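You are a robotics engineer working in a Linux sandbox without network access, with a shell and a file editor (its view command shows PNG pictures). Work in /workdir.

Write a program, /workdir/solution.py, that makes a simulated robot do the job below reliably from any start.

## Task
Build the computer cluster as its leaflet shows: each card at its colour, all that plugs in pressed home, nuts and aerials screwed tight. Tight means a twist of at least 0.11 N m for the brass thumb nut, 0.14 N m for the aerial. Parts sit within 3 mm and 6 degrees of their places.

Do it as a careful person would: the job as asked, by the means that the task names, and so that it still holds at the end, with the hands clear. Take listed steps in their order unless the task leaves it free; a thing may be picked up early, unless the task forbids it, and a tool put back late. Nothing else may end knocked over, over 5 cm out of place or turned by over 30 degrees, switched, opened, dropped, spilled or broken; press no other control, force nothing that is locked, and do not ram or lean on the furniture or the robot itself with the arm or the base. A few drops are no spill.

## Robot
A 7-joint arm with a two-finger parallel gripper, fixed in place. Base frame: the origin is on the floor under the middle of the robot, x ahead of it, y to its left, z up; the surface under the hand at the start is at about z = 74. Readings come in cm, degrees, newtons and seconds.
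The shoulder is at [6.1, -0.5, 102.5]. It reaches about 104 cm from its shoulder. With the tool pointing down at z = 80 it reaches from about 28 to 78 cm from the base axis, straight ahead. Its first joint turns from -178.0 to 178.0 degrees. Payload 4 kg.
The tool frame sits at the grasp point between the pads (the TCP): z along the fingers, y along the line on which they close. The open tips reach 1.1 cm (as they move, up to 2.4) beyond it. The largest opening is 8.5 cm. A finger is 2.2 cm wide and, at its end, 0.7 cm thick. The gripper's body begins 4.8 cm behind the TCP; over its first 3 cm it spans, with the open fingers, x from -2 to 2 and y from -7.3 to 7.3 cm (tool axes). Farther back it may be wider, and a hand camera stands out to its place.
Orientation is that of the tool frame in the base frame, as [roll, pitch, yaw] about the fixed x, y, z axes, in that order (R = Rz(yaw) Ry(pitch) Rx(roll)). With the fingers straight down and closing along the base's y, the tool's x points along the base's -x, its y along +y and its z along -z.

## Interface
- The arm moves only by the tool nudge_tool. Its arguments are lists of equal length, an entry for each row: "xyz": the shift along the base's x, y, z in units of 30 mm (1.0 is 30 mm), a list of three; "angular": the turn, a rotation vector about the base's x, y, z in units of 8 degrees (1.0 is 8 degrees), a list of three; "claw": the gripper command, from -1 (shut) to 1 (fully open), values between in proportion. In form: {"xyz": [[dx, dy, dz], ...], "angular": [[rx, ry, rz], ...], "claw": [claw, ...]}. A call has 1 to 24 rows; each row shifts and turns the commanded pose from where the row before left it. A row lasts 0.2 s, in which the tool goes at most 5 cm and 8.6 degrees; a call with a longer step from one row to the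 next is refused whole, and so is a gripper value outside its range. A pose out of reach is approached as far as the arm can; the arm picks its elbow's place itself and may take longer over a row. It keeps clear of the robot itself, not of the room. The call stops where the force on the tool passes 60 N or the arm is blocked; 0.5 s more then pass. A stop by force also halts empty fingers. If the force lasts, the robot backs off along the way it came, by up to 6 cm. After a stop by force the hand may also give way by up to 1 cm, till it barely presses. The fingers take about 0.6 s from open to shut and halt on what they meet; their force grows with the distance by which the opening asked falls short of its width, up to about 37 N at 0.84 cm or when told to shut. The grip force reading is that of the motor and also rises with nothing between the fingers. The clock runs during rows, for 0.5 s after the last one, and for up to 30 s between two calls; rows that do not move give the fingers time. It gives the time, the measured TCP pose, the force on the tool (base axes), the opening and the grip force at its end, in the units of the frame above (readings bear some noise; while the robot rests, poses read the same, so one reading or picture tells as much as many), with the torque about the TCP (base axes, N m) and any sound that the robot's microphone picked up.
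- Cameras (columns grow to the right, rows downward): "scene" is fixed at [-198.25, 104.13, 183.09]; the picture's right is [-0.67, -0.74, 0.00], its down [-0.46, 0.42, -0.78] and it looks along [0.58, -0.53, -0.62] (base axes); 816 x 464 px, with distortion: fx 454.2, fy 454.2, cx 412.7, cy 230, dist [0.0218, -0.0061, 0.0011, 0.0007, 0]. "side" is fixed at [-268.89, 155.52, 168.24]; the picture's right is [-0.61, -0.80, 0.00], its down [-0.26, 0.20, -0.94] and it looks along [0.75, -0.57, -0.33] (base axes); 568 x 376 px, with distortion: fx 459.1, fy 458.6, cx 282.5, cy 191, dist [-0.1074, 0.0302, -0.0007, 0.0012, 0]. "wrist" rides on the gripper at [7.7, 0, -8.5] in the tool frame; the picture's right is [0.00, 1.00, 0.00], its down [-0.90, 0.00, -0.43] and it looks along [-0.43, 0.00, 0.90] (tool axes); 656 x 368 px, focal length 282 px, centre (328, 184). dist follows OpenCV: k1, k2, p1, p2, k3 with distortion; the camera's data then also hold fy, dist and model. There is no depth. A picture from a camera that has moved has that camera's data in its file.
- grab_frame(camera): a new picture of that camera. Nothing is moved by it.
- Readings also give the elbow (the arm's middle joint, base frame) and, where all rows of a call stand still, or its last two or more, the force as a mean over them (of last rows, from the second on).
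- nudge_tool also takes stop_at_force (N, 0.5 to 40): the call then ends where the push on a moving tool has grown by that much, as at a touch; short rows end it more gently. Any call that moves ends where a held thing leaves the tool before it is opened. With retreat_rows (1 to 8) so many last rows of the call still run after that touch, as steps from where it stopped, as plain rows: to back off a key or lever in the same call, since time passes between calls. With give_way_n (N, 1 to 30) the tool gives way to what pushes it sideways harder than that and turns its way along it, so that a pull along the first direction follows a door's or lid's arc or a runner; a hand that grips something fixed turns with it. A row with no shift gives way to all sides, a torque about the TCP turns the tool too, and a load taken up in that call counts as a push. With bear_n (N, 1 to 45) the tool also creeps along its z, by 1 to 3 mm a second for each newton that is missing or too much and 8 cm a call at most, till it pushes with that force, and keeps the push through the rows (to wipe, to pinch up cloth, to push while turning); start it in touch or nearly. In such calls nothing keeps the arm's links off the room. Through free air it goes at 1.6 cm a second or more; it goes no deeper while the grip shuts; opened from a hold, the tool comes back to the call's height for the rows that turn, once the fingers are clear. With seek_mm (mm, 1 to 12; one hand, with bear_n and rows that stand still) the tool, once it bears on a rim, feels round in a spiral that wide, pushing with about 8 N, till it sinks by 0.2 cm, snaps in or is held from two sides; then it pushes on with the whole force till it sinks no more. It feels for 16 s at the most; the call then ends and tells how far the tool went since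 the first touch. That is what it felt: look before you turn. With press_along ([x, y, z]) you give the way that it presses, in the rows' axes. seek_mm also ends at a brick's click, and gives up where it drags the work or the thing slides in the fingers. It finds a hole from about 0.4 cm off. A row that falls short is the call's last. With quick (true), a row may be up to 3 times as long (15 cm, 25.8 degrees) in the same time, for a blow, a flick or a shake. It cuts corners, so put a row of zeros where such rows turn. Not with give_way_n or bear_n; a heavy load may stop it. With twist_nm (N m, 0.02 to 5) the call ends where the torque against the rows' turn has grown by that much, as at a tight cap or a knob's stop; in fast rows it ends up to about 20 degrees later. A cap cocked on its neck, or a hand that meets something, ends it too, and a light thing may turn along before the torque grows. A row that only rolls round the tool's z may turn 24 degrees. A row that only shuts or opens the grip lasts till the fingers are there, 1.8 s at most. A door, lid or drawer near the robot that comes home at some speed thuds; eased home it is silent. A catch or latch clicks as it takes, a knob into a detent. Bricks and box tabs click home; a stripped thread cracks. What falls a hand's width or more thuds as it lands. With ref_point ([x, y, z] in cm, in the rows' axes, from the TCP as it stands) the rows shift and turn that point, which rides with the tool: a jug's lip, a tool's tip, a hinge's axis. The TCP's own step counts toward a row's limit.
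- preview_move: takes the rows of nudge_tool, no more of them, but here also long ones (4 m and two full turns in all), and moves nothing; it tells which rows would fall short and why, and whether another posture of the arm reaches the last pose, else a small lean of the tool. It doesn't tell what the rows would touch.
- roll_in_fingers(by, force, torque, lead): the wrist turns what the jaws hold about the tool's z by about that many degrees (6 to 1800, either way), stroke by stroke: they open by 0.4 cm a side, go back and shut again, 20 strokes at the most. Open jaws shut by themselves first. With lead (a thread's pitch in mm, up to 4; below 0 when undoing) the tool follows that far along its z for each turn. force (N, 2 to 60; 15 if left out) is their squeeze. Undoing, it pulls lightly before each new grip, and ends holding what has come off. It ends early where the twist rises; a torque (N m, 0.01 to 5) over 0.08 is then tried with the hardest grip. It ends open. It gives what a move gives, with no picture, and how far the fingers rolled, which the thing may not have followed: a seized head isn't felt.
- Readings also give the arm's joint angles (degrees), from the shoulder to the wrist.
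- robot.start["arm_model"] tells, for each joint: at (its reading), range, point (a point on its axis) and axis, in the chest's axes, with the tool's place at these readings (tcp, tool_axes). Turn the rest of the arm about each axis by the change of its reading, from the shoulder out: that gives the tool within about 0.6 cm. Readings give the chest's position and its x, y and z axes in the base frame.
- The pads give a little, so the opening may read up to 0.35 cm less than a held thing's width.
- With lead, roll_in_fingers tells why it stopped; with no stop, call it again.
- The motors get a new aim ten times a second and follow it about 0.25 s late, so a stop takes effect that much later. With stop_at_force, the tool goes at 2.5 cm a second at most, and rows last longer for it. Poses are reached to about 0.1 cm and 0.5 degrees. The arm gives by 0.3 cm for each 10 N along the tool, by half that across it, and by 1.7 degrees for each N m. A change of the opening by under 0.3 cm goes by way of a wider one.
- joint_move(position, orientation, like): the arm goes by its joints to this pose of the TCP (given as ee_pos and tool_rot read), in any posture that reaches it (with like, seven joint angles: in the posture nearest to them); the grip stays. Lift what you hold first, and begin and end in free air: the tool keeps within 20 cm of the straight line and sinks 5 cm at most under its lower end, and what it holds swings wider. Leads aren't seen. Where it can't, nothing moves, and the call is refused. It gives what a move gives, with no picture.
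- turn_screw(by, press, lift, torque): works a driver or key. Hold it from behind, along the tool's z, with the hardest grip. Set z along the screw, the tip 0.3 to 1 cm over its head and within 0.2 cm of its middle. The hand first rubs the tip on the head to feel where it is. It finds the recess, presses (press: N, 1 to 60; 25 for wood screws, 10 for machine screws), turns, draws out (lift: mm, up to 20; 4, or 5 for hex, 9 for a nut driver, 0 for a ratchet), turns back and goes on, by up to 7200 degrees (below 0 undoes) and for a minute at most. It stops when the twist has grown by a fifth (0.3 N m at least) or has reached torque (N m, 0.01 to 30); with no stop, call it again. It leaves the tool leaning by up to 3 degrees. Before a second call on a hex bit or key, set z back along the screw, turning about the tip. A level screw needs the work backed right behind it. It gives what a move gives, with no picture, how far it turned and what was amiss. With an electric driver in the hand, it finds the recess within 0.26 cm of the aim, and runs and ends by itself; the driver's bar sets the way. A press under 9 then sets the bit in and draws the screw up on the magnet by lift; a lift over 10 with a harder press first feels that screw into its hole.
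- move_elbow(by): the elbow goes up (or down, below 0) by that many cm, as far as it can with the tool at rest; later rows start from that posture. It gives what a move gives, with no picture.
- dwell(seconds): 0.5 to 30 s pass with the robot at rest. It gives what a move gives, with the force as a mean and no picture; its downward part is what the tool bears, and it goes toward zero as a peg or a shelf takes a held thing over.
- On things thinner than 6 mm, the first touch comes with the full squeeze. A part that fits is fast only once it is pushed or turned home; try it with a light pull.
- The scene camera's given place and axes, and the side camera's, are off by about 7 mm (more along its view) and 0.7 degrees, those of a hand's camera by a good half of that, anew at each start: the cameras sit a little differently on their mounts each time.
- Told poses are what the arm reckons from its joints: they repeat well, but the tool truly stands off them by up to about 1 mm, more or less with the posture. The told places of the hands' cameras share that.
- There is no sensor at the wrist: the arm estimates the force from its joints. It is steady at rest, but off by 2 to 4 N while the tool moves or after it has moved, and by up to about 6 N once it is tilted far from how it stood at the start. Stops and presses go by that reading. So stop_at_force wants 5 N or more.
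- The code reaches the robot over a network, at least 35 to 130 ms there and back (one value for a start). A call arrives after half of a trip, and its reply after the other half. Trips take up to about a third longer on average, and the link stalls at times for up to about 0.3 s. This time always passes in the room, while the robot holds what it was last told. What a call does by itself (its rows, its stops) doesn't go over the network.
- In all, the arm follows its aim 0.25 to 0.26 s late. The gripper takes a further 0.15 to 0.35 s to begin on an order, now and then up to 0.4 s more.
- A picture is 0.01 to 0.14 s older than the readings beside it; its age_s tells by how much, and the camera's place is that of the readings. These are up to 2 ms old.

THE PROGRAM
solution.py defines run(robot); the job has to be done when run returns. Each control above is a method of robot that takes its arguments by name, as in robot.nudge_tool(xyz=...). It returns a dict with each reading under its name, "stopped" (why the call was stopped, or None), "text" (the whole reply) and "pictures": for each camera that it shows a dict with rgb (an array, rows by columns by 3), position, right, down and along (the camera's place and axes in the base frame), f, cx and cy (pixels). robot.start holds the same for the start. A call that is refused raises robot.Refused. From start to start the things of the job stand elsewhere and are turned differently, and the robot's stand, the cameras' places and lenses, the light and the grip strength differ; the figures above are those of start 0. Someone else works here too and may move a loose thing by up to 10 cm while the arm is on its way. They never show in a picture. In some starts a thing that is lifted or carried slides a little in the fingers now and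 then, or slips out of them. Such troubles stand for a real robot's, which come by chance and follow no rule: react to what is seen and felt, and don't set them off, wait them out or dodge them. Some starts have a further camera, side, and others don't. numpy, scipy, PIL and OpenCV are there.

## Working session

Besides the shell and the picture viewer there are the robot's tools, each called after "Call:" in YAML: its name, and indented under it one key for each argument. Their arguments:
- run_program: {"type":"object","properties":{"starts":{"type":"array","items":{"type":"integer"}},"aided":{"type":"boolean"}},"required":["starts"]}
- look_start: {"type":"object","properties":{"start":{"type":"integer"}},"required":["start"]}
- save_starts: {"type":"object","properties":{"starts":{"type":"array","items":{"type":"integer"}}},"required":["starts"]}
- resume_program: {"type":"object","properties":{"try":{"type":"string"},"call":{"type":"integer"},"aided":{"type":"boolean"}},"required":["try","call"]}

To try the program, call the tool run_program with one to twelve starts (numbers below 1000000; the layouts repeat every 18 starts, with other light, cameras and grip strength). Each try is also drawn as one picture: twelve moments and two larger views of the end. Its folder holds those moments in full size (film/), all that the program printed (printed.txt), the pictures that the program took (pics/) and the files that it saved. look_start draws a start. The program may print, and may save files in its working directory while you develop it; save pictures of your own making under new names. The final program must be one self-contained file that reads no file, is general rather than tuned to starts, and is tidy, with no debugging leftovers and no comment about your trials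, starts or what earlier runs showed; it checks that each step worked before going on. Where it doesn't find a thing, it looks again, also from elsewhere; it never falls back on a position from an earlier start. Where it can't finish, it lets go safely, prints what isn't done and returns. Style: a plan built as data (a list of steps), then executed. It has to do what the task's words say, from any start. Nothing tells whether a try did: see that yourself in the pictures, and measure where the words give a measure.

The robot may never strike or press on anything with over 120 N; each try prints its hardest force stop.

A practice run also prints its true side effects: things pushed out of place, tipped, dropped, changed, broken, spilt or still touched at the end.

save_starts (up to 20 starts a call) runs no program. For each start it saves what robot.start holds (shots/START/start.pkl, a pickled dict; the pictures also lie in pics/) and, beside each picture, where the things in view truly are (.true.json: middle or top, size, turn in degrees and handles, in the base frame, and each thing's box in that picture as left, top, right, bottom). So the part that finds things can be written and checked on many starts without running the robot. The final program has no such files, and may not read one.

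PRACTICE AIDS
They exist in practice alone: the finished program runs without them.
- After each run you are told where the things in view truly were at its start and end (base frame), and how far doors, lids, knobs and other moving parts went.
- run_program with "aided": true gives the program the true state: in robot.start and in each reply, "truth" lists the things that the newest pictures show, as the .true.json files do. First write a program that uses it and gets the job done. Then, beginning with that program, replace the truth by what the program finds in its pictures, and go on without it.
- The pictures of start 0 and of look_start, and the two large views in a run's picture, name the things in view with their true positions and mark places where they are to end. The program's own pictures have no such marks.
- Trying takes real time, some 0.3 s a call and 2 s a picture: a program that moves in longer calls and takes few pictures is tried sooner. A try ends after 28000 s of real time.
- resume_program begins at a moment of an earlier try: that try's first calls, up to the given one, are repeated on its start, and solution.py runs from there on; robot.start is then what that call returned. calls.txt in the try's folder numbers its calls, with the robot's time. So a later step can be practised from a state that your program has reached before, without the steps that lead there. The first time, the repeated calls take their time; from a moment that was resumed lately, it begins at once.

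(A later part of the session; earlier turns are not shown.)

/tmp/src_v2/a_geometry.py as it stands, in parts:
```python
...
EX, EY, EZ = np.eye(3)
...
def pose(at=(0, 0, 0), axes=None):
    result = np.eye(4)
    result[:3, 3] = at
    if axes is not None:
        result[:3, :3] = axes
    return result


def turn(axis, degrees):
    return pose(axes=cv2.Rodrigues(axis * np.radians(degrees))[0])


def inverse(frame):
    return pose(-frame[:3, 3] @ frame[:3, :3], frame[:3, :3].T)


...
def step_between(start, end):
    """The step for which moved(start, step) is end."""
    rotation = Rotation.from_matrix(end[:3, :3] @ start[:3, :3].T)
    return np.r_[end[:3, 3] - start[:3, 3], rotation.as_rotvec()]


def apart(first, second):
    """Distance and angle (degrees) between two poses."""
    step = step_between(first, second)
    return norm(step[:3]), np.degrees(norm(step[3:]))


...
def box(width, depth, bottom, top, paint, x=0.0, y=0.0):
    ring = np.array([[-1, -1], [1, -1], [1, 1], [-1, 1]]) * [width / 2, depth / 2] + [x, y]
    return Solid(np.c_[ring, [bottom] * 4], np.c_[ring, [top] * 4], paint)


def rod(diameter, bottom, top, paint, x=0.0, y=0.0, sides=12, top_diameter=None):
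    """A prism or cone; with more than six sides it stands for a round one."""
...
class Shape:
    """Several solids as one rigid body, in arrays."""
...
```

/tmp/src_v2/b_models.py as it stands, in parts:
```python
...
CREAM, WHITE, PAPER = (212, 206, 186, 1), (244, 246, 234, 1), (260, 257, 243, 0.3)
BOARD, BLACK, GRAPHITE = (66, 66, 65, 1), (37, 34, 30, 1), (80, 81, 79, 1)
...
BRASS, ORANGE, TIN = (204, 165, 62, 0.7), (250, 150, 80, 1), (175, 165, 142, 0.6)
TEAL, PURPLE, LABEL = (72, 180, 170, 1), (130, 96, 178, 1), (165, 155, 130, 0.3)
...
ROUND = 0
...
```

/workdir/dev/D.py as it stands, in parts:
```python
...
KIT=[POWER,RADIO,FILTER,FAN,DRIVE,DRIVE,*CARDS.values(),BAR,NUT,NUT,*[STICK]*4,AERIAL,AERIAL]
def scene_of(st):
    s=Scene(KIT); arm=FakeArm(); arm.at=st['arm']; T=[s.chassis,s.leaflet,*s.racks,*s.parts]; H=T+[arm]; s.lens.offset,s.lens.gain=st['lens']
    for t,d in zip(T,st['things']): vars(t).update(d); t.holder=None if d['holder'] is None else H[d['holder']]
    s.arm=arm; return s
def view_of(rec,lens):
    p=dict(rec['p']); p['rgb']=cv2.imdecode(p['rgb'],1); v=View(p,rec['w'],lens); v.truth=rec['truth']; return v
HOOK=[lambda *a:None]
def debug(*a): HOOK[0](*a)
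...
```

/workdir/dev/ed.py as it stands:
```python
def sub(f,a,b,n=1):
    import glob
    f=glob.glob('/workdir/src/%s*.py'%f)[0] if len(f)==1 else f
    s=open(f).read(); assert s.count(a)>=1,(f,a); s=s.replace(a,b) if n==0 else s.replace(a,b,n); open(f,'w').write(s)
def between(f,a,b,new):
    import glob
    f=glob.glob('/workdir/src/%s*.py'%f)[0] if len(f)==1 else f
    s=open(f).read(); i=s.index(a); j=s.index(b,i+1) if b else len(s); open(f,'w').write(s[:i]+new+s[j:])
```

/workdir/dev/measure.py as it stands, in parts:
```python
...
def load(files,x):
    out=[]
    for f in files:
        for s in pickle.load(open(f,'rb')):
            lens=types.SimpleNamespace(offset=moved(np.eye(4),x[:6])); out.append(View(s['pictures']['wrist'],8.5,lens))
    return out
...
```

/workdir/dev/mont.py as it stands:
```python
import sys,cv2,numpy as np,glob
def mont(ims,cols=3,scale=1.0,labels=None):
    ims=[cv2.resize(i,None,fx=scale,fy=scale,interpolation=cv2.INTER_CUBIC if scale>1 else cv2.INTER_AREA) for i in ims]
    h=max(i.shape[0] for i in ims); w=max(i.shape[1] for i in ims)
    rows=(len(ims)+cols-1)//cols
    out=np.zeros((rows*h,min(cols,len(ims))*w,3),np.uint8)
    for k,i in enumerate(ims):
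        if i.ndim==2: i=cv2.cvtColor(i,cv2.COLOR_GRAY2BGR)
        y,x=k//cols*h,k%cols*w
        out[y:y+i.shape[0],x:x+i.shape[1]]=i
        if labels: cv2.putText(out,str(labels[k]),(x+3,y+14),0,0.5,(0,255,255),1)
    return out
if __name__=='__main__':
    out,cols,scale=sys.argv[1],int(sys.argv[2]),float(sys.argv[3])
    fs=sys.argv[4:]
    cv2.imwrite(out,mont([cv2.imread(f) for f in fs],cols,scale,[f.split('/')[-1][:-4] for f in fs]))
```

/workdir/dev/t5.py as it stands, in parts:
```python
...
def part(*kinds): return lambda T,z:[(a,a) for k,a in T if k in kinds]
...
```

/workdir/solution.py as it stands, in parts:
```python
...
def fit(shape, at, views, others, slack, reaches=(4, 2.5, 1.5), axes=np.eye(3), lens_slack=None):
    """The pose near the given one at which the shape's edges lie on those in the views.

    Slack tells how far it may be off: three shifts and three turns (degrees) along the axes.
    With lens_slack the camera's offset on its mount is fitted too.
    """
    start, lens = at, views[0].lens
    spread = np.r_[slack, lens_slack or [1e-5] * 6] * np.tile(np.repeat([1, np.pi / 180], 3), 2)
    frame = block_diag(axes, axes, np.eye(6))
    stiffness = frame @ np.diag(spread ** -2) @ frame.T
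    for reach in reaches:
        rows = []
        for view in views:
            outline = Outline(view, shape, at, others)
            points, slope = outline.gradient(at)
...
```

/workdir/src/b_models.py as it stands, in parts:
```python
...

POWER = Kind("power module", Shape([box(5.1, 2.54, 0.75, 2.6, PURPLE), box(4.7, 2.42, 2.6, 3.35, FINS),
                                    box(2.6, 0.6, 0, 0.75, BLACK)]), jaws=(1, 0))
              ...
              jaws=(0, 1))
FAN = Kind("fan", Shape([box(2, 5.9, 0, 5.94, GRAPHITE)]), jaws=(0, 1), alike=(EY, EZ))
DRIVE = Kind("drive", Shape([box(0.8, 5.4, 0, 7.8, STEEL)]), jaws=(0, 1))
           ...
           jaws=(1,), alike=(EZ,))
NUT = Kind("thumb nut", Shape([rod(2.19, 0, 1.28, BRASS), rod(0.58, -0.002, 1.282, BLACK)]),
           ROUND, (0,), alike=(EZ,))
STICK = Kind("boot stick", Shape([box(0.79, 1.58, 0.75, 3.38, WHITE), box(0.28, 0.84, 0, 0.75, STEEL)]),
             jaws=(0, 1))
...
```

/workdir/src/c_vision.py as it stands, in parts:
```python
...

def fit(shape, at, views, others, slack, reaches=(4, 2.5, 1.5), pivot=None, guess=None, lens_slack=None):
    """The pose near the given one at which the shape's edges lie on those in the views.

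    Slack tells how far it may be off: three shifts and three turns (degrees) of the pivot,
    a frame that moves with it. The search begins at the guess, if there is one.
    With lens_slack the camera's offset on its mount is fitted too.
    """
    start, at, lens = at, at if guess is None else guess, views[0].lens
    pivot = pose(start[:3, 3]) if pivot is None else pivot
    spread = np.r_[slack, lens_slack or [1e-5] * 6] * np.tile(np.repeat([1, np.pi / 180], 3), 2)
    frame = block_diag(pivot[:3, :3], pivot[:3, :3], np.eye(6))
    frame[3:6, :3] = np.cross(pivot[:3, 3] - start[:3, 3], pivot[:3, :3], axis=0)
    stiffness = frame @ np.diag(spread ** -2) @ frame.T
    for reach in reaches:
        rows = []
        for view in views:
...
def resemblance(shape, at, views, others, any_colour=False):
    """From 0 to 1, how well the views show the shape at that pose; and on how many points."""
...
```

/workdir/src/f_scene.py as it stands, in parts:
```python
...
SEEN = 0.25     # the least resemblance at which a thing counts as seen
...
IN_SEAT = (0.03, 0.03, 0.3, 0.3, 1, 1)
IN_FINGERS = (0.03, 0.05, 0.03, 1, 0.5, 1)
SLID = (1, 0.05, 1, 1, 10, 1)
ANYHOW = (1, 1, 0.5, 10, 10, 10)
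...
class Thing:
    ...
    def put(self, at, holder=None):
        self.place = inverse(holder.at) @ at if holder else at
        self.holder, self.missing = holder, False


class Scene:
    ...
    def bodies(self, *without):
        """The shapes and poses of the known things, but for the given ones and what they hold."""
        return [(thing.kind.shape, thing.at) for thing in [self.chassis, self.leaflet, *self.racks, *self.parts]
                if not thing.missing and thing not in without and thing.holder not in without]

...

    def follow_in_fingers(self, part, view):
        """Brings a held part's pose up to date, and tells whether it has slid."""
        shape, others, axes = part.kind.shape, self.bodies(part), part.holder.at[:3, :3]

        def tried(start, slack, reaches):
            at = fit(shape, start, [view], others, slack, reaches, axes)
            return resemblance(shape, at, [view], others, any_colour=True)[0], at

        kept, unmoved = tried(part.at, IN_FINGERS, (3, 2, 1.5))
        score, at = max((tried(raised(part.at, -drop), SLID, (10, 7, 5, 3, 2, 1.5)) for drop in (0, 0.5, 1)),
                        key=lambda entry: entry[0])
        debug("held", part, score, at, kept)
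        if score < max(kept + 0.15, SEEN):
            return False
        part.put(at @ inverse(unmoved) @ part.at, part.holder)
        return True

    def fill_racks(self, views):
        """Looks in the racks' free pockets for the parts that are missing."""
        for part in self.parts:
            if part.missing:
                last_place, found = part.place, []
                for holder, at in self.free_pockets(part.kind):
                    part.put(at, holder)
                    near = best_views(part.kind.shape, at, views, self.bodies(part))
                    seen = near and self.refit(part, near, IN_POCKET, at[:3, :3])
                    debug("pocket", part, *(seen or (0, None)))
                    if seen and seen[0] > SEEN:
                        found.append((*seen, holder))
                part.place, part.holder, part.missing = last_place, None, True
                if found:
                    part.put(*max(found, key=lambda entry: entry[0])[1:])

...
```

View /workdir/v/a.png

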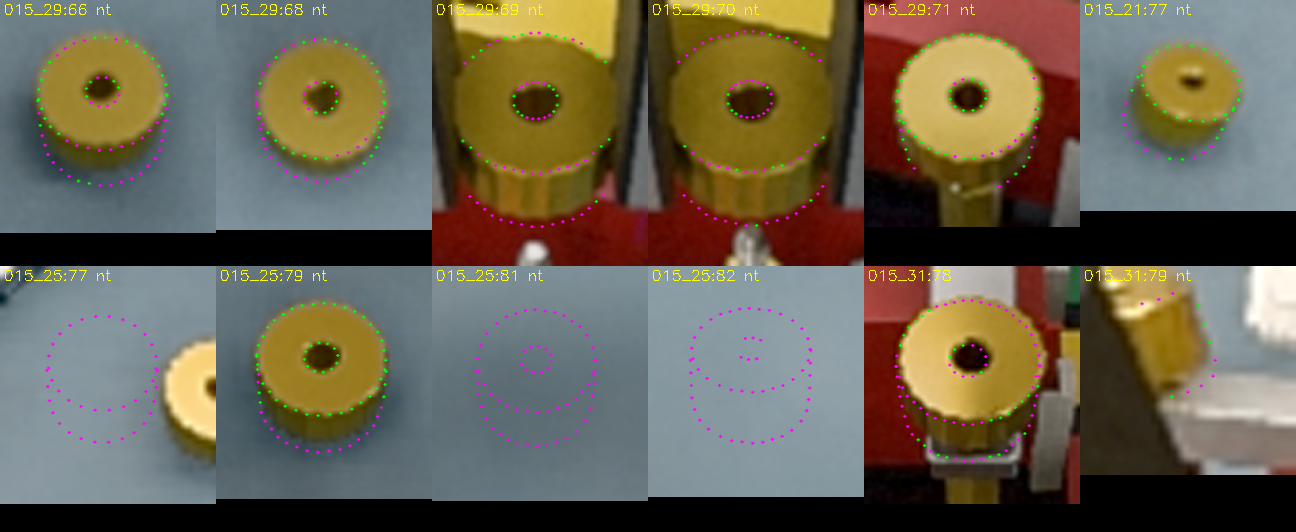

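```bash
cd /workdir/dev && cat > e1.py <<'E'
from ed import *
sub('b','''Shape([rod(2.19, 0, 1.28, BRASS), rod(0.58, -0.002, 1.282, BLACK)]),
           ROUND, (0,), alike=(EZ,))''','''Shape([rod(2.2, 0.3, 1.27, BRASS), rod(1.2, 0, 0.3, BRASS),
                               rod(0.58, -0.002, 1.272, BLACK)]), ROUND, (0,))''')
sub('b','box(0.79, 1.58, 0.75, 3.38, WHITE)','box(0.77, 1.53, 0.72, 3.37, WHITE)')
sub('b','box(5.1, 2.54, 0.75, 2.6, PURPLE), box(4.7, 2.42','box(5, 2.54, 0.72, 2.6, PURPLE), box(4.64, 2.42')
sub('b','box(2, 5.9, 0, 5.94, GRAPHITE)','box(2, 5.88, 0, 5.92, GRAPHITE)')
sub('f','''IN_FINGERS = (0.03, 0.05, 0.03, 1, 0.5, 1)
SLID = (1, 0.05, 1, 1, 10, 1)''','''IN_FINGERS = (0.02, 0.02, 0.02, 0.7, 0.2, 0.2)
SLIDES = [pose(EZ * down) @ turn(EY, angle) for down in (0, 0.4, 0.8) for angle in (0, -4.5, 4.5)]''')
between('f','''    def follow_in_fingers''','''    def fill_racks''','''    def follow_in_fingers(self, part, view):
        """Brings a held part's pose up to date: it may have slid down and turned between the pads."""
        shape, others, pads = part.kind.shape, self.bodies(part), part.holder.at @ pose(EZ)
        found = []
        for slide in SLIDES:
            start = pads @ slide @ inverse(pads) @ part.at
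            at = fit(shape, start, [view], others, IN_FINGERS, (6, 4, 3, 2), pads)
            score = resemblance(shape, at, [view], others, any_colour=True)[0]
            found.append((score * (1 - np.dot(apart(slide, pose()), (0.15, 0.015))), at))
        score, at = max(found, key=lambda entry: entry[0])
        debug("held", part, score, at, np.array([entry[0] for entry in found]))
        if score > SEEN:
            part.put(at, part.holder)

''')
sub('c',', guess=None','')
sub('c',''' The search begins at the guess, if there is one.
    With''',' With')
sub('c','start, at, lens = at, at if guess is None else guess, views[0].lens','start, lens = at, views[0].lens')
E
python e1.py; cat > u9.py <<'E'
from D import *
H=sum((pickle.load(open('/workdir/data/held%s.pkl'%r,'rb')) for r in os.environ.get('SETS','015 014').split()),[])
mode=sys.argv[1]; rng=np.random.default_rng(0); R={}; last={}
HOOK[0]=lambda *a: last.update(a=a)
for h in H[::int(sys.argv[2])]:
    if len(sys.argv)>3 and not any(n in KIT[h['k']].name for n in sys.argv[3:]): continue
    s=scene_of(h['rec']['state']); part=s.parts[h['k']]; part.place=h['place']; v=view_of(h['rec'],s.lens)
    if mode=='slide':
        s.follow_in_fingers(part,v); ref=part.place; P=pose(EZ*rng.uniform(0,2))
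        part.place=inverse(P@pose(EZ*rng.uniform(.2,.8))@turn(EY,rng.uniform(-6,6))@inverse(P))@ref
    else: ref=part.place
    s.follow_in_fingers(part,v); d=step_between(ref,part.place); d[3:]=np.degrees(d[3:]); n=part.kind.name.split()[-1]; R.setdefault(n,[]).append(np.r_[d,last['a'][2]])
    if abs(d[0])>.3 or abs(d[2])>.3: print(h['run'][:3],h['run'][9:],h['p'],n,d.round(2),'%.2f'%last['a'][2],'terr',((part.middle-h['t']['centre'])@s.arm.at[:3,:3]).round(2) if h['t'] else '',last['a'][4].round(2) if mode=='still' else '')
for k,v in R.items(): print(k,len(v),np.median(v,0).round(2),'mad',np.median(abs(v-np.median(v,0)),0).round(2),'minscore %.2f'%min(x[6] for x in v))
E
(time python u9.py still 1 > /tmp/o1) 2>&1 | grep real & python u9.py slide 2 > /tmp/o2; wait; cat /tmp/o1; echo; cat /tmp/o2
```

```text
real	1m0.632s
015 18 17 module [ 0.01 -0.02  0.41  0.16  0.04 -0.02] 0.32 terr [-0.03  0.02  0.45] [0.15 0.12 0.14 0.32 0.25 0.2  0.13 0.19 0.17]
015 18 18 module [ 0.02 -0.01  0.41  0.07  0.05 -0.01] 0.32 terr [-0.01 -0.    0.4 ] [0.22 0.18 0.17 0.32 0.26 0.22 0.2  0.2  0.22]
015 18 39 fan [ 0.46  0.06  0.07 -0.63  4.51  0.08] 0.39 terr [ 0.12 -0.05  0.04] [0.37 0.14 0.39 0.34 0.2  0.21 0.14 0.17 0.18]
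015 18 40 fan [-0.02 -0.04  0.39  0.17 -0.08  0.1 ] 0.39 terr [-0.16 -0.11  0.32] [0.34 0.17 0.35 0.39 0.22 0.21 0.21 0.17 0.23]
015 18 80 card [-0.65 -0.12 -0.09  0.61 -4.51 -0.15] 0.40 terr [-0.09 -0.08  0.09] [0.35 0.4  0.16 0.19 0.23 0.21 0.15 0.16 0.12]
015 18 81 card [-0.66 -0.14 -0.1   0.71 -4.46 -0.18] 0.44 terr [-0.07 -0.12  0.07] [0.38 0.44 0.2  0.21 0.23 0.23 0.17 0.2  0.12]
015 18 82 card [-0.67 -0.09 -0.1   0.5  -4.46 -0.1 ] 0.40 terr [-0.09 -0.13  0.05] [0.33 0.4  0.18 0.19 0.21 0.19 0.15 0.15 0.1 ]
015 18 83 card [-0.66 -0.11 -0.1   0.59 -4.45 -0.12] 0.41 terr [-0.15 -0.15  0.03] [0.34 0.41 0.18 0.22 0.23 0.21 0.18 0.21 0.13]
015 18 84 card [-0.64  0.06 -0.09 -0.51 -4.47 -0.01] 0.37 terr [-0.06 -0.07  0.07] [0.25 0.37 0.16 0.17 0.16 0.22 0.16 0.16 0.12]
015 18 85 card [-0.64 -0.09 -0.09  0.48 -4.49 -0.09] 0.45 terr [-0.04 -0.15  0.07] [0.33 0.45 0.26 0.32 0.27 0.3  0.23 0.22 0.2 ]
015 18 91 card [-0.74 -0.25  0.29  1.26 -4.53 -0.18] 0.41 terr [ 0.12 -0.19 -0.16] [0.27 0.23 0.23 0.38 0.41 0.27 0.28 0.27 0.22]
015 18 92 card [-0.74 -0.14  0.29  0.77 -4.54 -0.12] 0.45 terr [ 0.12 -0.22 -0.13] [0.31 0.29 0.26 0.43 0.45 0.31 0.3  0.31 0.23]
015 21 17 module [-0.23  0.01  0.8  -0.15 -4.49  0.02] 0.30 terr [-0.57  0.03  0.87] [0.19 0.16 0.15 0.24 0.2  0.23 0.24 0.3  0.24]
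015 21 18 module [-0.21  0.02  0.81 -0.16 -4.48  0.02] 0.27 terr [-0.47  0.06  0.81] [0.19 0.15 0.14 0.23 0.12 0.19 0.24 0.27 0.15]
015 21 47 card [ 0.67 -0.13  0.14  0.51  4.54  0.04] 0.44 terr [ 0.15 -0.1  -0.22] [0.44 0.28 0.44 0.38 0.27 0.29 0.26 0.25 0.22]
015 21 48 card [ 0.68 -0.06  0.14  0.18  4.51  0.04] 0.44 terr [ 0.06 -0.05 -0.2 ] [0.44 0.3  0.44 0.38 0.27 0.29 0.26 0.25 0.22]
015 21 49 card [ 0.66 -0.03  0.13 -0.12  4.55  0.03] 0.43 terr [ 0.06 -0.02 -0.16] [0.42 0.3  0.43 0.34 0.24 0.26 0.23 0.22 0.21]
015 21 50 card [ 0.66 -0.13  0.13  0.51  4.53  0.02] 0.40 terr [ 0.1  -0.07 -0.19] [0.38 0.25 0.4  0.31 0.21 0.23 0.22 0.2  0.19]
015 21 51 card [ 0.63 -0.17  0.11  0.92  4.55  0.05] 0.45 terr [ 0.   -0.07 -0.2 ] [0.37 0.33 0.45 0.37 0.22 0.31 0.27 0.23 0.24]
015 21 52 card [ 0.64 -0.1   0.12  0.64  4.54  0.05] 0.49 terr [-0.07 -0.07 -0.16] [0.39 0.26 0.49 0.37 0.23 0.31 0.24 0.2  0.23]
015 21 77 nut [-0.15 -0.03  0.39  0.34 -4.53 -0.01] 0.35 terr  [0.22 0.15 0.3  0.29 0.35 0.17 0.08 0.08 0.07]
015 21 126 aerial [ 0.02 -0.25  0.4   1.76  0.11  0.  ] 0.40 terr  [0.33 0.26 0.3  0.4  0.25 0.31 0.33 0.22 0.25]
015 21 127 aerial [ 0.   -0.17  0.4   1.2   0.03  0.  ] 0.44 terr  [0.4  0.34 0.39 0.44 0.25 0.37 0.33 0.24 0.28]
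015 23 122 card [-0.03  0.08  0.38 -0.27 -0.03  0.06] 0.29 terr [0.01 0.13 0.24] [0.2  0.19 0.23 0.29 0.22 0.21 0.11 0.12 0.09]
015 23 255 aerial [-0.57  0.08  0.72 -0.56 -4.56  0.01] 0.30 terr  [0.21 0.16 0.13 0.15 0.19 0.12 0.13 0.3  0.13]
015 23 256 aerial [-0.56  0.1   0.72 -0.7  -4.51  0.02] 0.34 terr [-0.01  0.03  0.89] [0.29 0.18 0.26 0.27 0.2  0.18 0.18 0.34 0.21]
015 25 23 module [-0.24  0.07  0.38 -0.64 -4.5   0.01] 0.46 terr [-0.24  0.06  0.43] [0.34 0.21 0.41 0.44 0.46 0.35 0.17 0.19 0.16]
015 25 59 card [-0.01 -0.37  0.4   2.01 -0.01 -0.08] 0.47 terr [-0.   -0.08  0.35] [0.36 0.22 0.39 0.47 0.4  0.37 0.24 0.23 0.21]
015 25 60 card [-0.03 -0.4   0.39  2.16 -0.04 -0.1 ] 0.46 terr [-0.06 -0.15  0.37] [0.44 0.25 0.37 0.46 0.4  0.36 0.24 0.21 0.19]
015 25 61 card [ 0.73 -0.16  0.05  0.77  4.49 -0.11] 0.36 terr [ 0.09 -0.23  0.02] [0.33 0.25 0.36 0.34 0.27 0.2  0.2  0.19 0.17]
015 28 50 drive [ 0.01  0.02  0.41 -0.05  0.    0.08] 0.53 terr [ 0.05  0.03 -0.08] [0.44 0.47 0.45 0.53 0.43 0.43 0.47 0.45 0.46]
015 29 34 fan [-0.   -0.05  0.4   0.24 -0.    0.11] 0.29 terr [-0.32 -0.07  0.45] [0.23 0.24 0.29 0.29 0.15 0.28 0.23 0.17 0.26]
015 29 75 nut [-0.17 -0.02  0.38  0.31 -4.53 -0.01] 0.49 terr  [0.38 0.14 0.41 0.47 0.49 0.3  0.06 0.05 0.06]
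015 29 161 aerial [ 0.02 -0.01  0.4   0.02  0.1   0.  ] 0.53 terr  [0.39 0.31 0.37 0.53 0.32 0.39 0.44 0.24 0.29]
015 29 162 aerial [ 0.02 -0.    0.4  -0.01  0.08 -0.  ] 0.56 terr  [0.42 0.32 0.39 0.56 0.35 0.4  0.44 0.25 0.32]
015 29 165 aerial [ 0.01  0.03  0.4  -0.28  0.07  0.  ] 0.44 terr  [0.37 0.33 0.31 0.44 0.27 0.3  0.37 0.24 0.24]
015 29 166 aerial [ 0.01  0.07  0.4  -0.48  0.05 -0.  ] 0.46 terr  [0.38 0.36 0.35 0.46 0.29 0.36 0.4  0.26 0.29]
015 31 20 module [ 0.25  0.01  0.79 -0.16  4.48  0.01] 0.40 terr [-0.24  0.    0.76] [0.25 0.19 0.25 0.29 0.25 0.31 0.33 0.22 0.4 ]
015 31 21 module [ 0.24  0.01  0.78 -0.17  4.49  0.02] 0.44 terr [-0.24 -0.07  0.75] [0.21 0.23 0.27 0.27 0.31 0.26 0.32 0.19 0.44]
015 31 36 fan [-0.45  0.   -0.05 -0.06 -4.46  0.06] 0.28 terr [-0.07  0.07 -0.03] [0.22 0.28 0.2  0.16 0.18 0.17 0.14 0.13 0.14]
015 31 44 drive [ 0.59 -0.03 -0.09  0.11  4.54 -0.06] 0.55 terr [ 0.34  0.07 -0.06] [0.54 0.45 0.55 0.45 0.42 0.44 0.44 0.4  0.42]
015 31 45 drive [-0.59 -0.07  0.04  0.4  -4.5  -0.07] 0.56 terr [-0.23  0.07  0.1 ] [0.54 0.56 0.55 0.52 0.47 0.45 0.49 0.45 0.46]
015 31 62 card [ 0.68  0.02  0.03 -0.22  4.42 -0.05] 0.55 terr [-0.02 -0.01  0.05] [0.49 0.34 0.55 0.29 0.34 0.28 0.23 0.19 0.21]
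015 31 102 aerial [ 0.02 -0.14  0.4   0.95  0.08  0.  ] 0.38 terr  [0.36 0.3  0.34 0.38 0.26 0.32 0.33 0.24 0.26]
015 31 103 aerial [-0.   -0.12  0.4   0.79 -0.    0.  ] 0.44 terr  [0.38 0.33 0.33 0.44 0.27 0.34 0.37 0.25 0.28]
015 31 104 aerial [ 0.01  0.01  0.4  -0.09  0.03  0.  ] 0.35 terr  [0.3  0.24 0.25 0.35 0.19 0.19 0.23 0.16 0.17]
015 31 105 aerial [ 0.02 -0.05  0.4   0.33  0.07  0.  ] 0.42 terr  [0.36 0.33 0.35 0.42 0.29 0.33 0.41 0.26 0.29]
015 31 106 aerial [ 0.02 -0.06  0.4   0.39  0.11 -0.  ] 0.44 terr  [0.36 0.28 0.33 0.44 0.23 0.27 0.36 0.24 0.28]
015 31 107 aerial [ 0.02 -0.15  0.4   1.03  0.08  0.  ] 0.39 terr  [0.36 0.29 0.33 0.39 0.26 0.3  0.39 0.25 0.29]
014 18 24 module [-0.04  0.    0.38 -0.01 -0.01 -0.  ] 0.37 terr  [0.31 0.36 0.24 0.37 0.24 0.23 0.05 0.08 0.06]
014 18 29 module [-0.25 -0.01  0.78  0.06 -4.51 -0.02] 0.27 terr  [0.18 0.17 0.23 0.21 0.24 0.21 0.25 0.27 0.24]
014 22 18 module [-0.03 -0.02  0.38  0.18  0.   -0.01] 0.49 terr  [0.42 0.33 0.35 0.49 0.31 0.42 0.13 0.18 0.16]
014 22 33 filter [ 0.54 -0.07 -0.02  0.78  4.51  0.11] 0.38 terr  [0.34 0.28 0.38 0.31 0.24 0.29 0.29 0.2  0.25]
014 22 34 filter [ 0.55  0.07 -0.01 -0.32  4.49  0.16] 0.36 terr  [0.34 0.3  0.36 0.27 0.23 0.3  0.26 0.21 0.26]
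014 22 35 filter [ 0.54 -0.03 -0.02  0.01  4.49 -0.09] 0.39 terr  [0.36 0.23 0.39 0.3  0.23 0.31 0.26 0.17 0.25]
014 22 37 filter [ 0.55  0.15 -0.01 -1.09  4.49  0.07] 0.44 terr  [0.4  0.34 0.44 0.3  0.25 0.34 0.28 0.24 0.28]
014 22 38 filter [ 0.55  0.11 -0.01 -0.64  4.49  0.12] 0.35 terr  [0.32 0.3  0.35 0.28 0.22 0.3  0.26 0.19 0.26]
014 23 18 module [ 0.24 -0.03  0.39  0.23  4.51 -0.02] 0.27 terr  [0.19 0.16 0.23 0.24 0.14 0.27 0.15 0.19 0.14]
014 28 20 module [-0.01  0.04  0.39 -0.39  0.04  0.05] 0.52 terr  [0.18 0.27 0.28 0.52 0.32 0.4  0.23 0.26 0.22]
014 29 17 module [ 0.05 -0.04  0.42  0.42 -0.   -0.05] 0.41 terr  [0.21 0.16 0.24 0.41 0.34 0.32 0.38 0.18 0.38]
014 29 18 module [ 0.05 -0.    0.43  0.02  0.03 -0.  ] 0.45 terr  [0.28 0.21 0.28 0.45 0.34 0.33 0.42 0.22 0.4 ]
module 68 [0.01 0.   0.01 0.   0.02 0.   0.49] mad [0.04 0.03 0.02 0.27 0.03 0.02 0.08] minscore 0.23
filter 43 [ 0.   -0.02  0.    0.01  0.01 -0.06  0.52] mad [0.01 0.07 0.   0.35 0.03 0.09 0.08] minscore 0.13
fan 14 [-0.01 -0.   -0.    0.09 -0.02  0.07  0.38] mad [0.01 0.02 0.01 0.17 0.08 0.06 0.05] minscore 0.21
drive 28 [ 0.   -0.04  0.    0.23 -0.   -0.06  0.55] mad [0.01 0.04 0.01 0.2  0.02 0.03 0.08] minscore 0.32
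card 75 [ 0.01 -0.16  0.01  0.92  0.02 -0.05  0.46] mad [0.02 0.07 0.01 0.41 0.03 0.07 0.07] minscore 0.21
bar 10 [-0.03 -0.05 -0.    0.59  0.07  0.08  0.72] mad [0.04 0.07 0.01 0.85 0.12 0.07 0.04] minscore 0.66
stick 40 [-0.   -0.   -0.    0.   -0.01 -0.    0.35] mad [0.01 0.   0.   0.03 0.01 0.   0.04] minscore 0.18
nut 18 [-0.01 -0.01  0.01  0.04 -0.01 -0.    0.53] mad [0.04 0.02 0.02 0.27 0.04 0.   0.09] minscore 0.26
aerial 28 [ 0.01  0.    0.2  -0.04  0.06  0.    0.44] mad [0.01 0.11 0.2  0.73 0.03 0.   0.05] minscore 0.30

015 18 39 fan [ 0.43 -0.01 -0.26  0.06  5.93  0.04] 0.37 terr [ 0.25 -0.05 -0.18] 
015 18 43 drive [-0.3  -0.11 -0.23  0.83 -2.72 -0.08] 0.53 terr [-0.08 -0.12 -0.13] 
015 18 47 drive [-0.06 -0.02 -0.31 -0.01 -0.47 -0.08] 0.43 terr [ 0.03 -0.06 -0.24] 
015 18 88 card [-0.68 -0.03 -0.36  0.14 -5.2  -0.06] 0.34 terr [-0.19 -0.16 -0.36] 
015 18 92 card [ 0.35 -0.   -0.08  0.01  2.11 -0.02] 0.44 terr [ 0.32 -0.22 -0.24] 
015 21 34 fan [ 0.01 -0.02 -0.33  0.07  0.93  0.05] 0.39 terr [ 0.14 -0.05 -0.33] 
015 21 42 drive [-0.25 -0.01 -0.38 -0.09 -2.1  -0.07] 0.49 terr [-0.21 -0.06 -0.33] 
015 21 56 card [-0.81 -0.02 -0.41  0.1  -5.92 -0.02] 0.49 terr [-0.45 -0.01 -0.31] 
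015 21 64 card [-0.45 -0.01 -0.24  0.06 -3.41 -0.02] 0.51 terr [-0.25 -0.01 -0.24] 
015 21 101 stick [-0.13  0.   -0.8   0.   -5.49 -0.  ] 0.12 terr [-0.06  0.02 -0.67] 
015 21 127 aerial [ 0.36 -0.02 -0.1   0.05  3.25  0.  ] 0.46 terr  
015 21 131 aerial [ 0.27 -0.01 -0.36  0.06  2.76  0.  ] 0.40 terr  
015 23 74 filter [ 0.68  0.01 -0.61  0.1   5.85 -0.01] 0.50 terr [ 0.43 -0.01 -0.5 ] 
015 23 106 drive [ 0.52  0.06 -0.27 -0.42  5.25 -0.02] 0.45 terr [ 0.19 -0.05 -0.17] 
015 23 110 drive [-0.68  0.05 -0.35 -0.31 -5.58  0.03] 0.34 terr [-0.26 -0.08 -0.27] 
015 23 240 stick [ 0.23  0.   -0.76 -0.    5.48  0.  ] 0.22 terr [ 0.13 -0.11 -0.71] 
015 23 244 stick [-0.12  0.   -0.45 -0.   -3.96 -0.  ] 0.20 terr [ 0.08 -0.05 -0.49] 
015 23 248 stick [ 0.3   0.   -0.43 -0.    5.06  0.  ] 0.24 terr [ 0.26 -0.15 -0.36] 
015 23 252 stick [-0.09  0.   -0.37  0.   -2.43 -0.  ] 0.24 terr [ 0.1  -0.03 -0.35] 
015 25 34 fan [ 0.12  0.02 -0.44 -0.35  1.8   0.01] 0.34 terr [ 0.23 -0.   -0.49] 
015 25 38 drive [ 0.39 -0.02  0.4   0.02  3.87 -0.04] 0.45 terr [ 0.2  -0.05  0.43] 
015 25 42 drive [-0.19 -0.02 -0.35 -0.13 -2.06  0.05] 0.42 terr [ 0.03 -0.09 -0.28] 
015 25 62 card [ 0.62 -0.04  0.12  0.05  4.1  -0.1 ] 0.43 terr [ 0.12 -0.22  0.09] 
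015 25 91 stick [ 0.05  0.   -0.55 -0.    2.16  0.  ] 0.19 terr [ 0.13  0.02 -0.52] 
015 25 95 stick [ 0.19  0.   -0.61 -0.    3.66  0.  ] 0.15 terr [ 0.17 -0.01 -0.57] 
015 25 131 aerial [-0.38 -0.01 -0.1   0.02 -2.94 -0.  ] 0.46 terr  
015 28 50 drive [ 0.51  0.03  0.29 -0.09  4.03  0.02] 0.50 terr [0.29 0.05 0.21] 
015 28 114 aerial [ 0.07 -0.01 -0.72  0.25  0.45 -0.  ] 0.41 terr  
015 29 34 fan [ 0.67 -0.01 -0.38 -0.18  5.97  0.1 ] 0.44 terr [ 0.05 -0.09  0.08] 
015 29 42 drive [-0.65  0.01 -0.73 -0.23 -5.79 -0.04] 0.54 terr [-0.41 -0.02 -0.68] 
015 29 130 stick [-0.1   0.   -0.61 -0.   -3.89 -0.  ] 0.23 terr [ 0.03  0.08 -0.54] 
015 29 134 stick [ 0.15  0.   -0.55  0.    5.52  0.  ] 0.22 terr [-0.03  0.09 -0.5 ] 
015 29 138 stick [-0.13  0.   -0.55 -0.   -3.91 -0.  ] 0.19 terr [-0.05  0.03 -0.59] 
015 29 162 aerial [-0.69  0.01 -0.31 -0.06 -5.97  0.  ] 0.39 terr  
015 31 37 fan [ 0.83  0.05 -0.74 -0.41  9.35  0.02] 0.37 terr [ 0.48  0.11 -0.65] 
015 31 45 drive [ 0.23 -0.01 -0.43  0.07  1.94  0.01] 0.73 terr [-0.13  0.06 -0.32] 
015 31 61 card [ 0.35 -0.21 -0.16  1.41  2.01  0.06] 0.51 terr [ 0.03 -0.   -0.15] 
015 31 63 card [ 0.51  0.01 -0.13 -0.15  3.18 -0.05] 0.47 terr [-0.18  0.04 -0.1 ] 
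015 31 71 bar [-0.08  0.03 -0.79  0.25 -5.15 -0.21] 0.68 terr [-0.03  0.18 -0.85] 
015 31 91 stick [ 0.01  0.   -0.55 -0.    0.28 -0.  ] 0.17 terr [-0.2   0.07 -0.55] 
015 31 95 stick [ 0.32  0.   -0.23 -0.    5.78 -0.  ] 0.30 terr [ 0.01 -0.01 -0.14] 
015 31 103 aerial [ 0.18 -0.01 -0.47  0.06  1.31  0.  ] 0.45 terr  
015 31 105 aerial [ 0.32  0.01 -0.66 -0.14  2.82 -0.  ] 0.44 terr  
015 31 114 aerial [ 0.48  0.   -0.79 -0.08  4.02 -0.  ] 0.49 terr  
014 20 28 filter [-0.33 -0.01 -0.03  0.16 -3.98  0.05] 0.50 terr  
014 21 18 module [-0.3   0.   -0.56  0.   -5.5   0.  ] 0.23 terr  
014 21 28 filter [-0.29  0.01 -0.31 -0.29 -3.36 -0.1 ] 0.54 terr  
014 22 34 filter [ 0.49  0.01 -0.72  0.16  4.7   0.13] 0.52 terr  
014 22 36 filter [ 0.37 -0.01 -0.45  0.19  3.16  0.05] 0.48 terr  
014 22 38 filter [ 0.21  0.   -0.57  0.17  1.72  0.1 ] 0.45 terr  
014 23 27 filter [ 0.21 -0.01 -0.37  0.35  2.45 -0.12] 0.47 terr  
014 25 27 filter [-0.21  0.   -0.73  0.   -2.13  0.  ] 0.12 terr  
014 28 36 filter [ 0.46 -0.02 -0.55  0.17  3.67 -0.  ] 0.54 terr  
014 28 38 filter [-0.46  0.03  0.13 -0.31 -3.8   0.02] 0.49 terr  
module 34 [-0.01 -0.    0.03 -0.01 -0.31  0.    0.46] mad [0.07 0.02 0.08 0.11 1.27 0.01 0.07] minscore 0.23
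filter 21 [-0.02  0.   -0.08  0.   -0.43 -0.01  0.52] mad [0.19 0.01 0.23 0.17 1.61 0.06 0.04] minscore 0.12
fan 7 [ 0.12  0.   -0.33 -0.18  1.8   0.04  0.37] mad [0.17 0.02 0.1  0.23 2.41 0.02 0.02] minscore 0.26
drive 14 [-0.06 -0.   -0.25 -0.06 -0.29 -0.04  0.5 ] mad [0.21 0.01 0.21 0.07 2.02 0.04 0.06] minscore 0.34
card 38 [-0.07 -0.02 -0.06  0.12 -0.38 -0.01  0.44] mad [0.15 0.02 0.09 0.14 1.23 0.03 0.05] minscore 0.29
bar 5 [-0.   -0.01 -0.21  0.1  -2.4   0.08  0.68] mad [0.   0.   0.19 0.07 1.2  0.1  0.03] minscore 0.62
stick 20 [ 0.01  0.   -0.4  -0.    0.5  -0.    0.24] mad [0.12 0.   0.23 0.   3.77 0.   0.04] minscore 0.12
nut 9 [-0.06 -0.    0.08 -0.01 -2.44 -0.    0.5 ] mad [0.05 0.01 0.04 0.13 1.15 0.   0.03] minscore 0.31
aerial 14 [ 0.14  0.01 -0.29 -0.05  1.11 -0.    0.45] mad [0.12 0.01 0.19 0.08 1.29 0.   0.03] minscore 0.38
```

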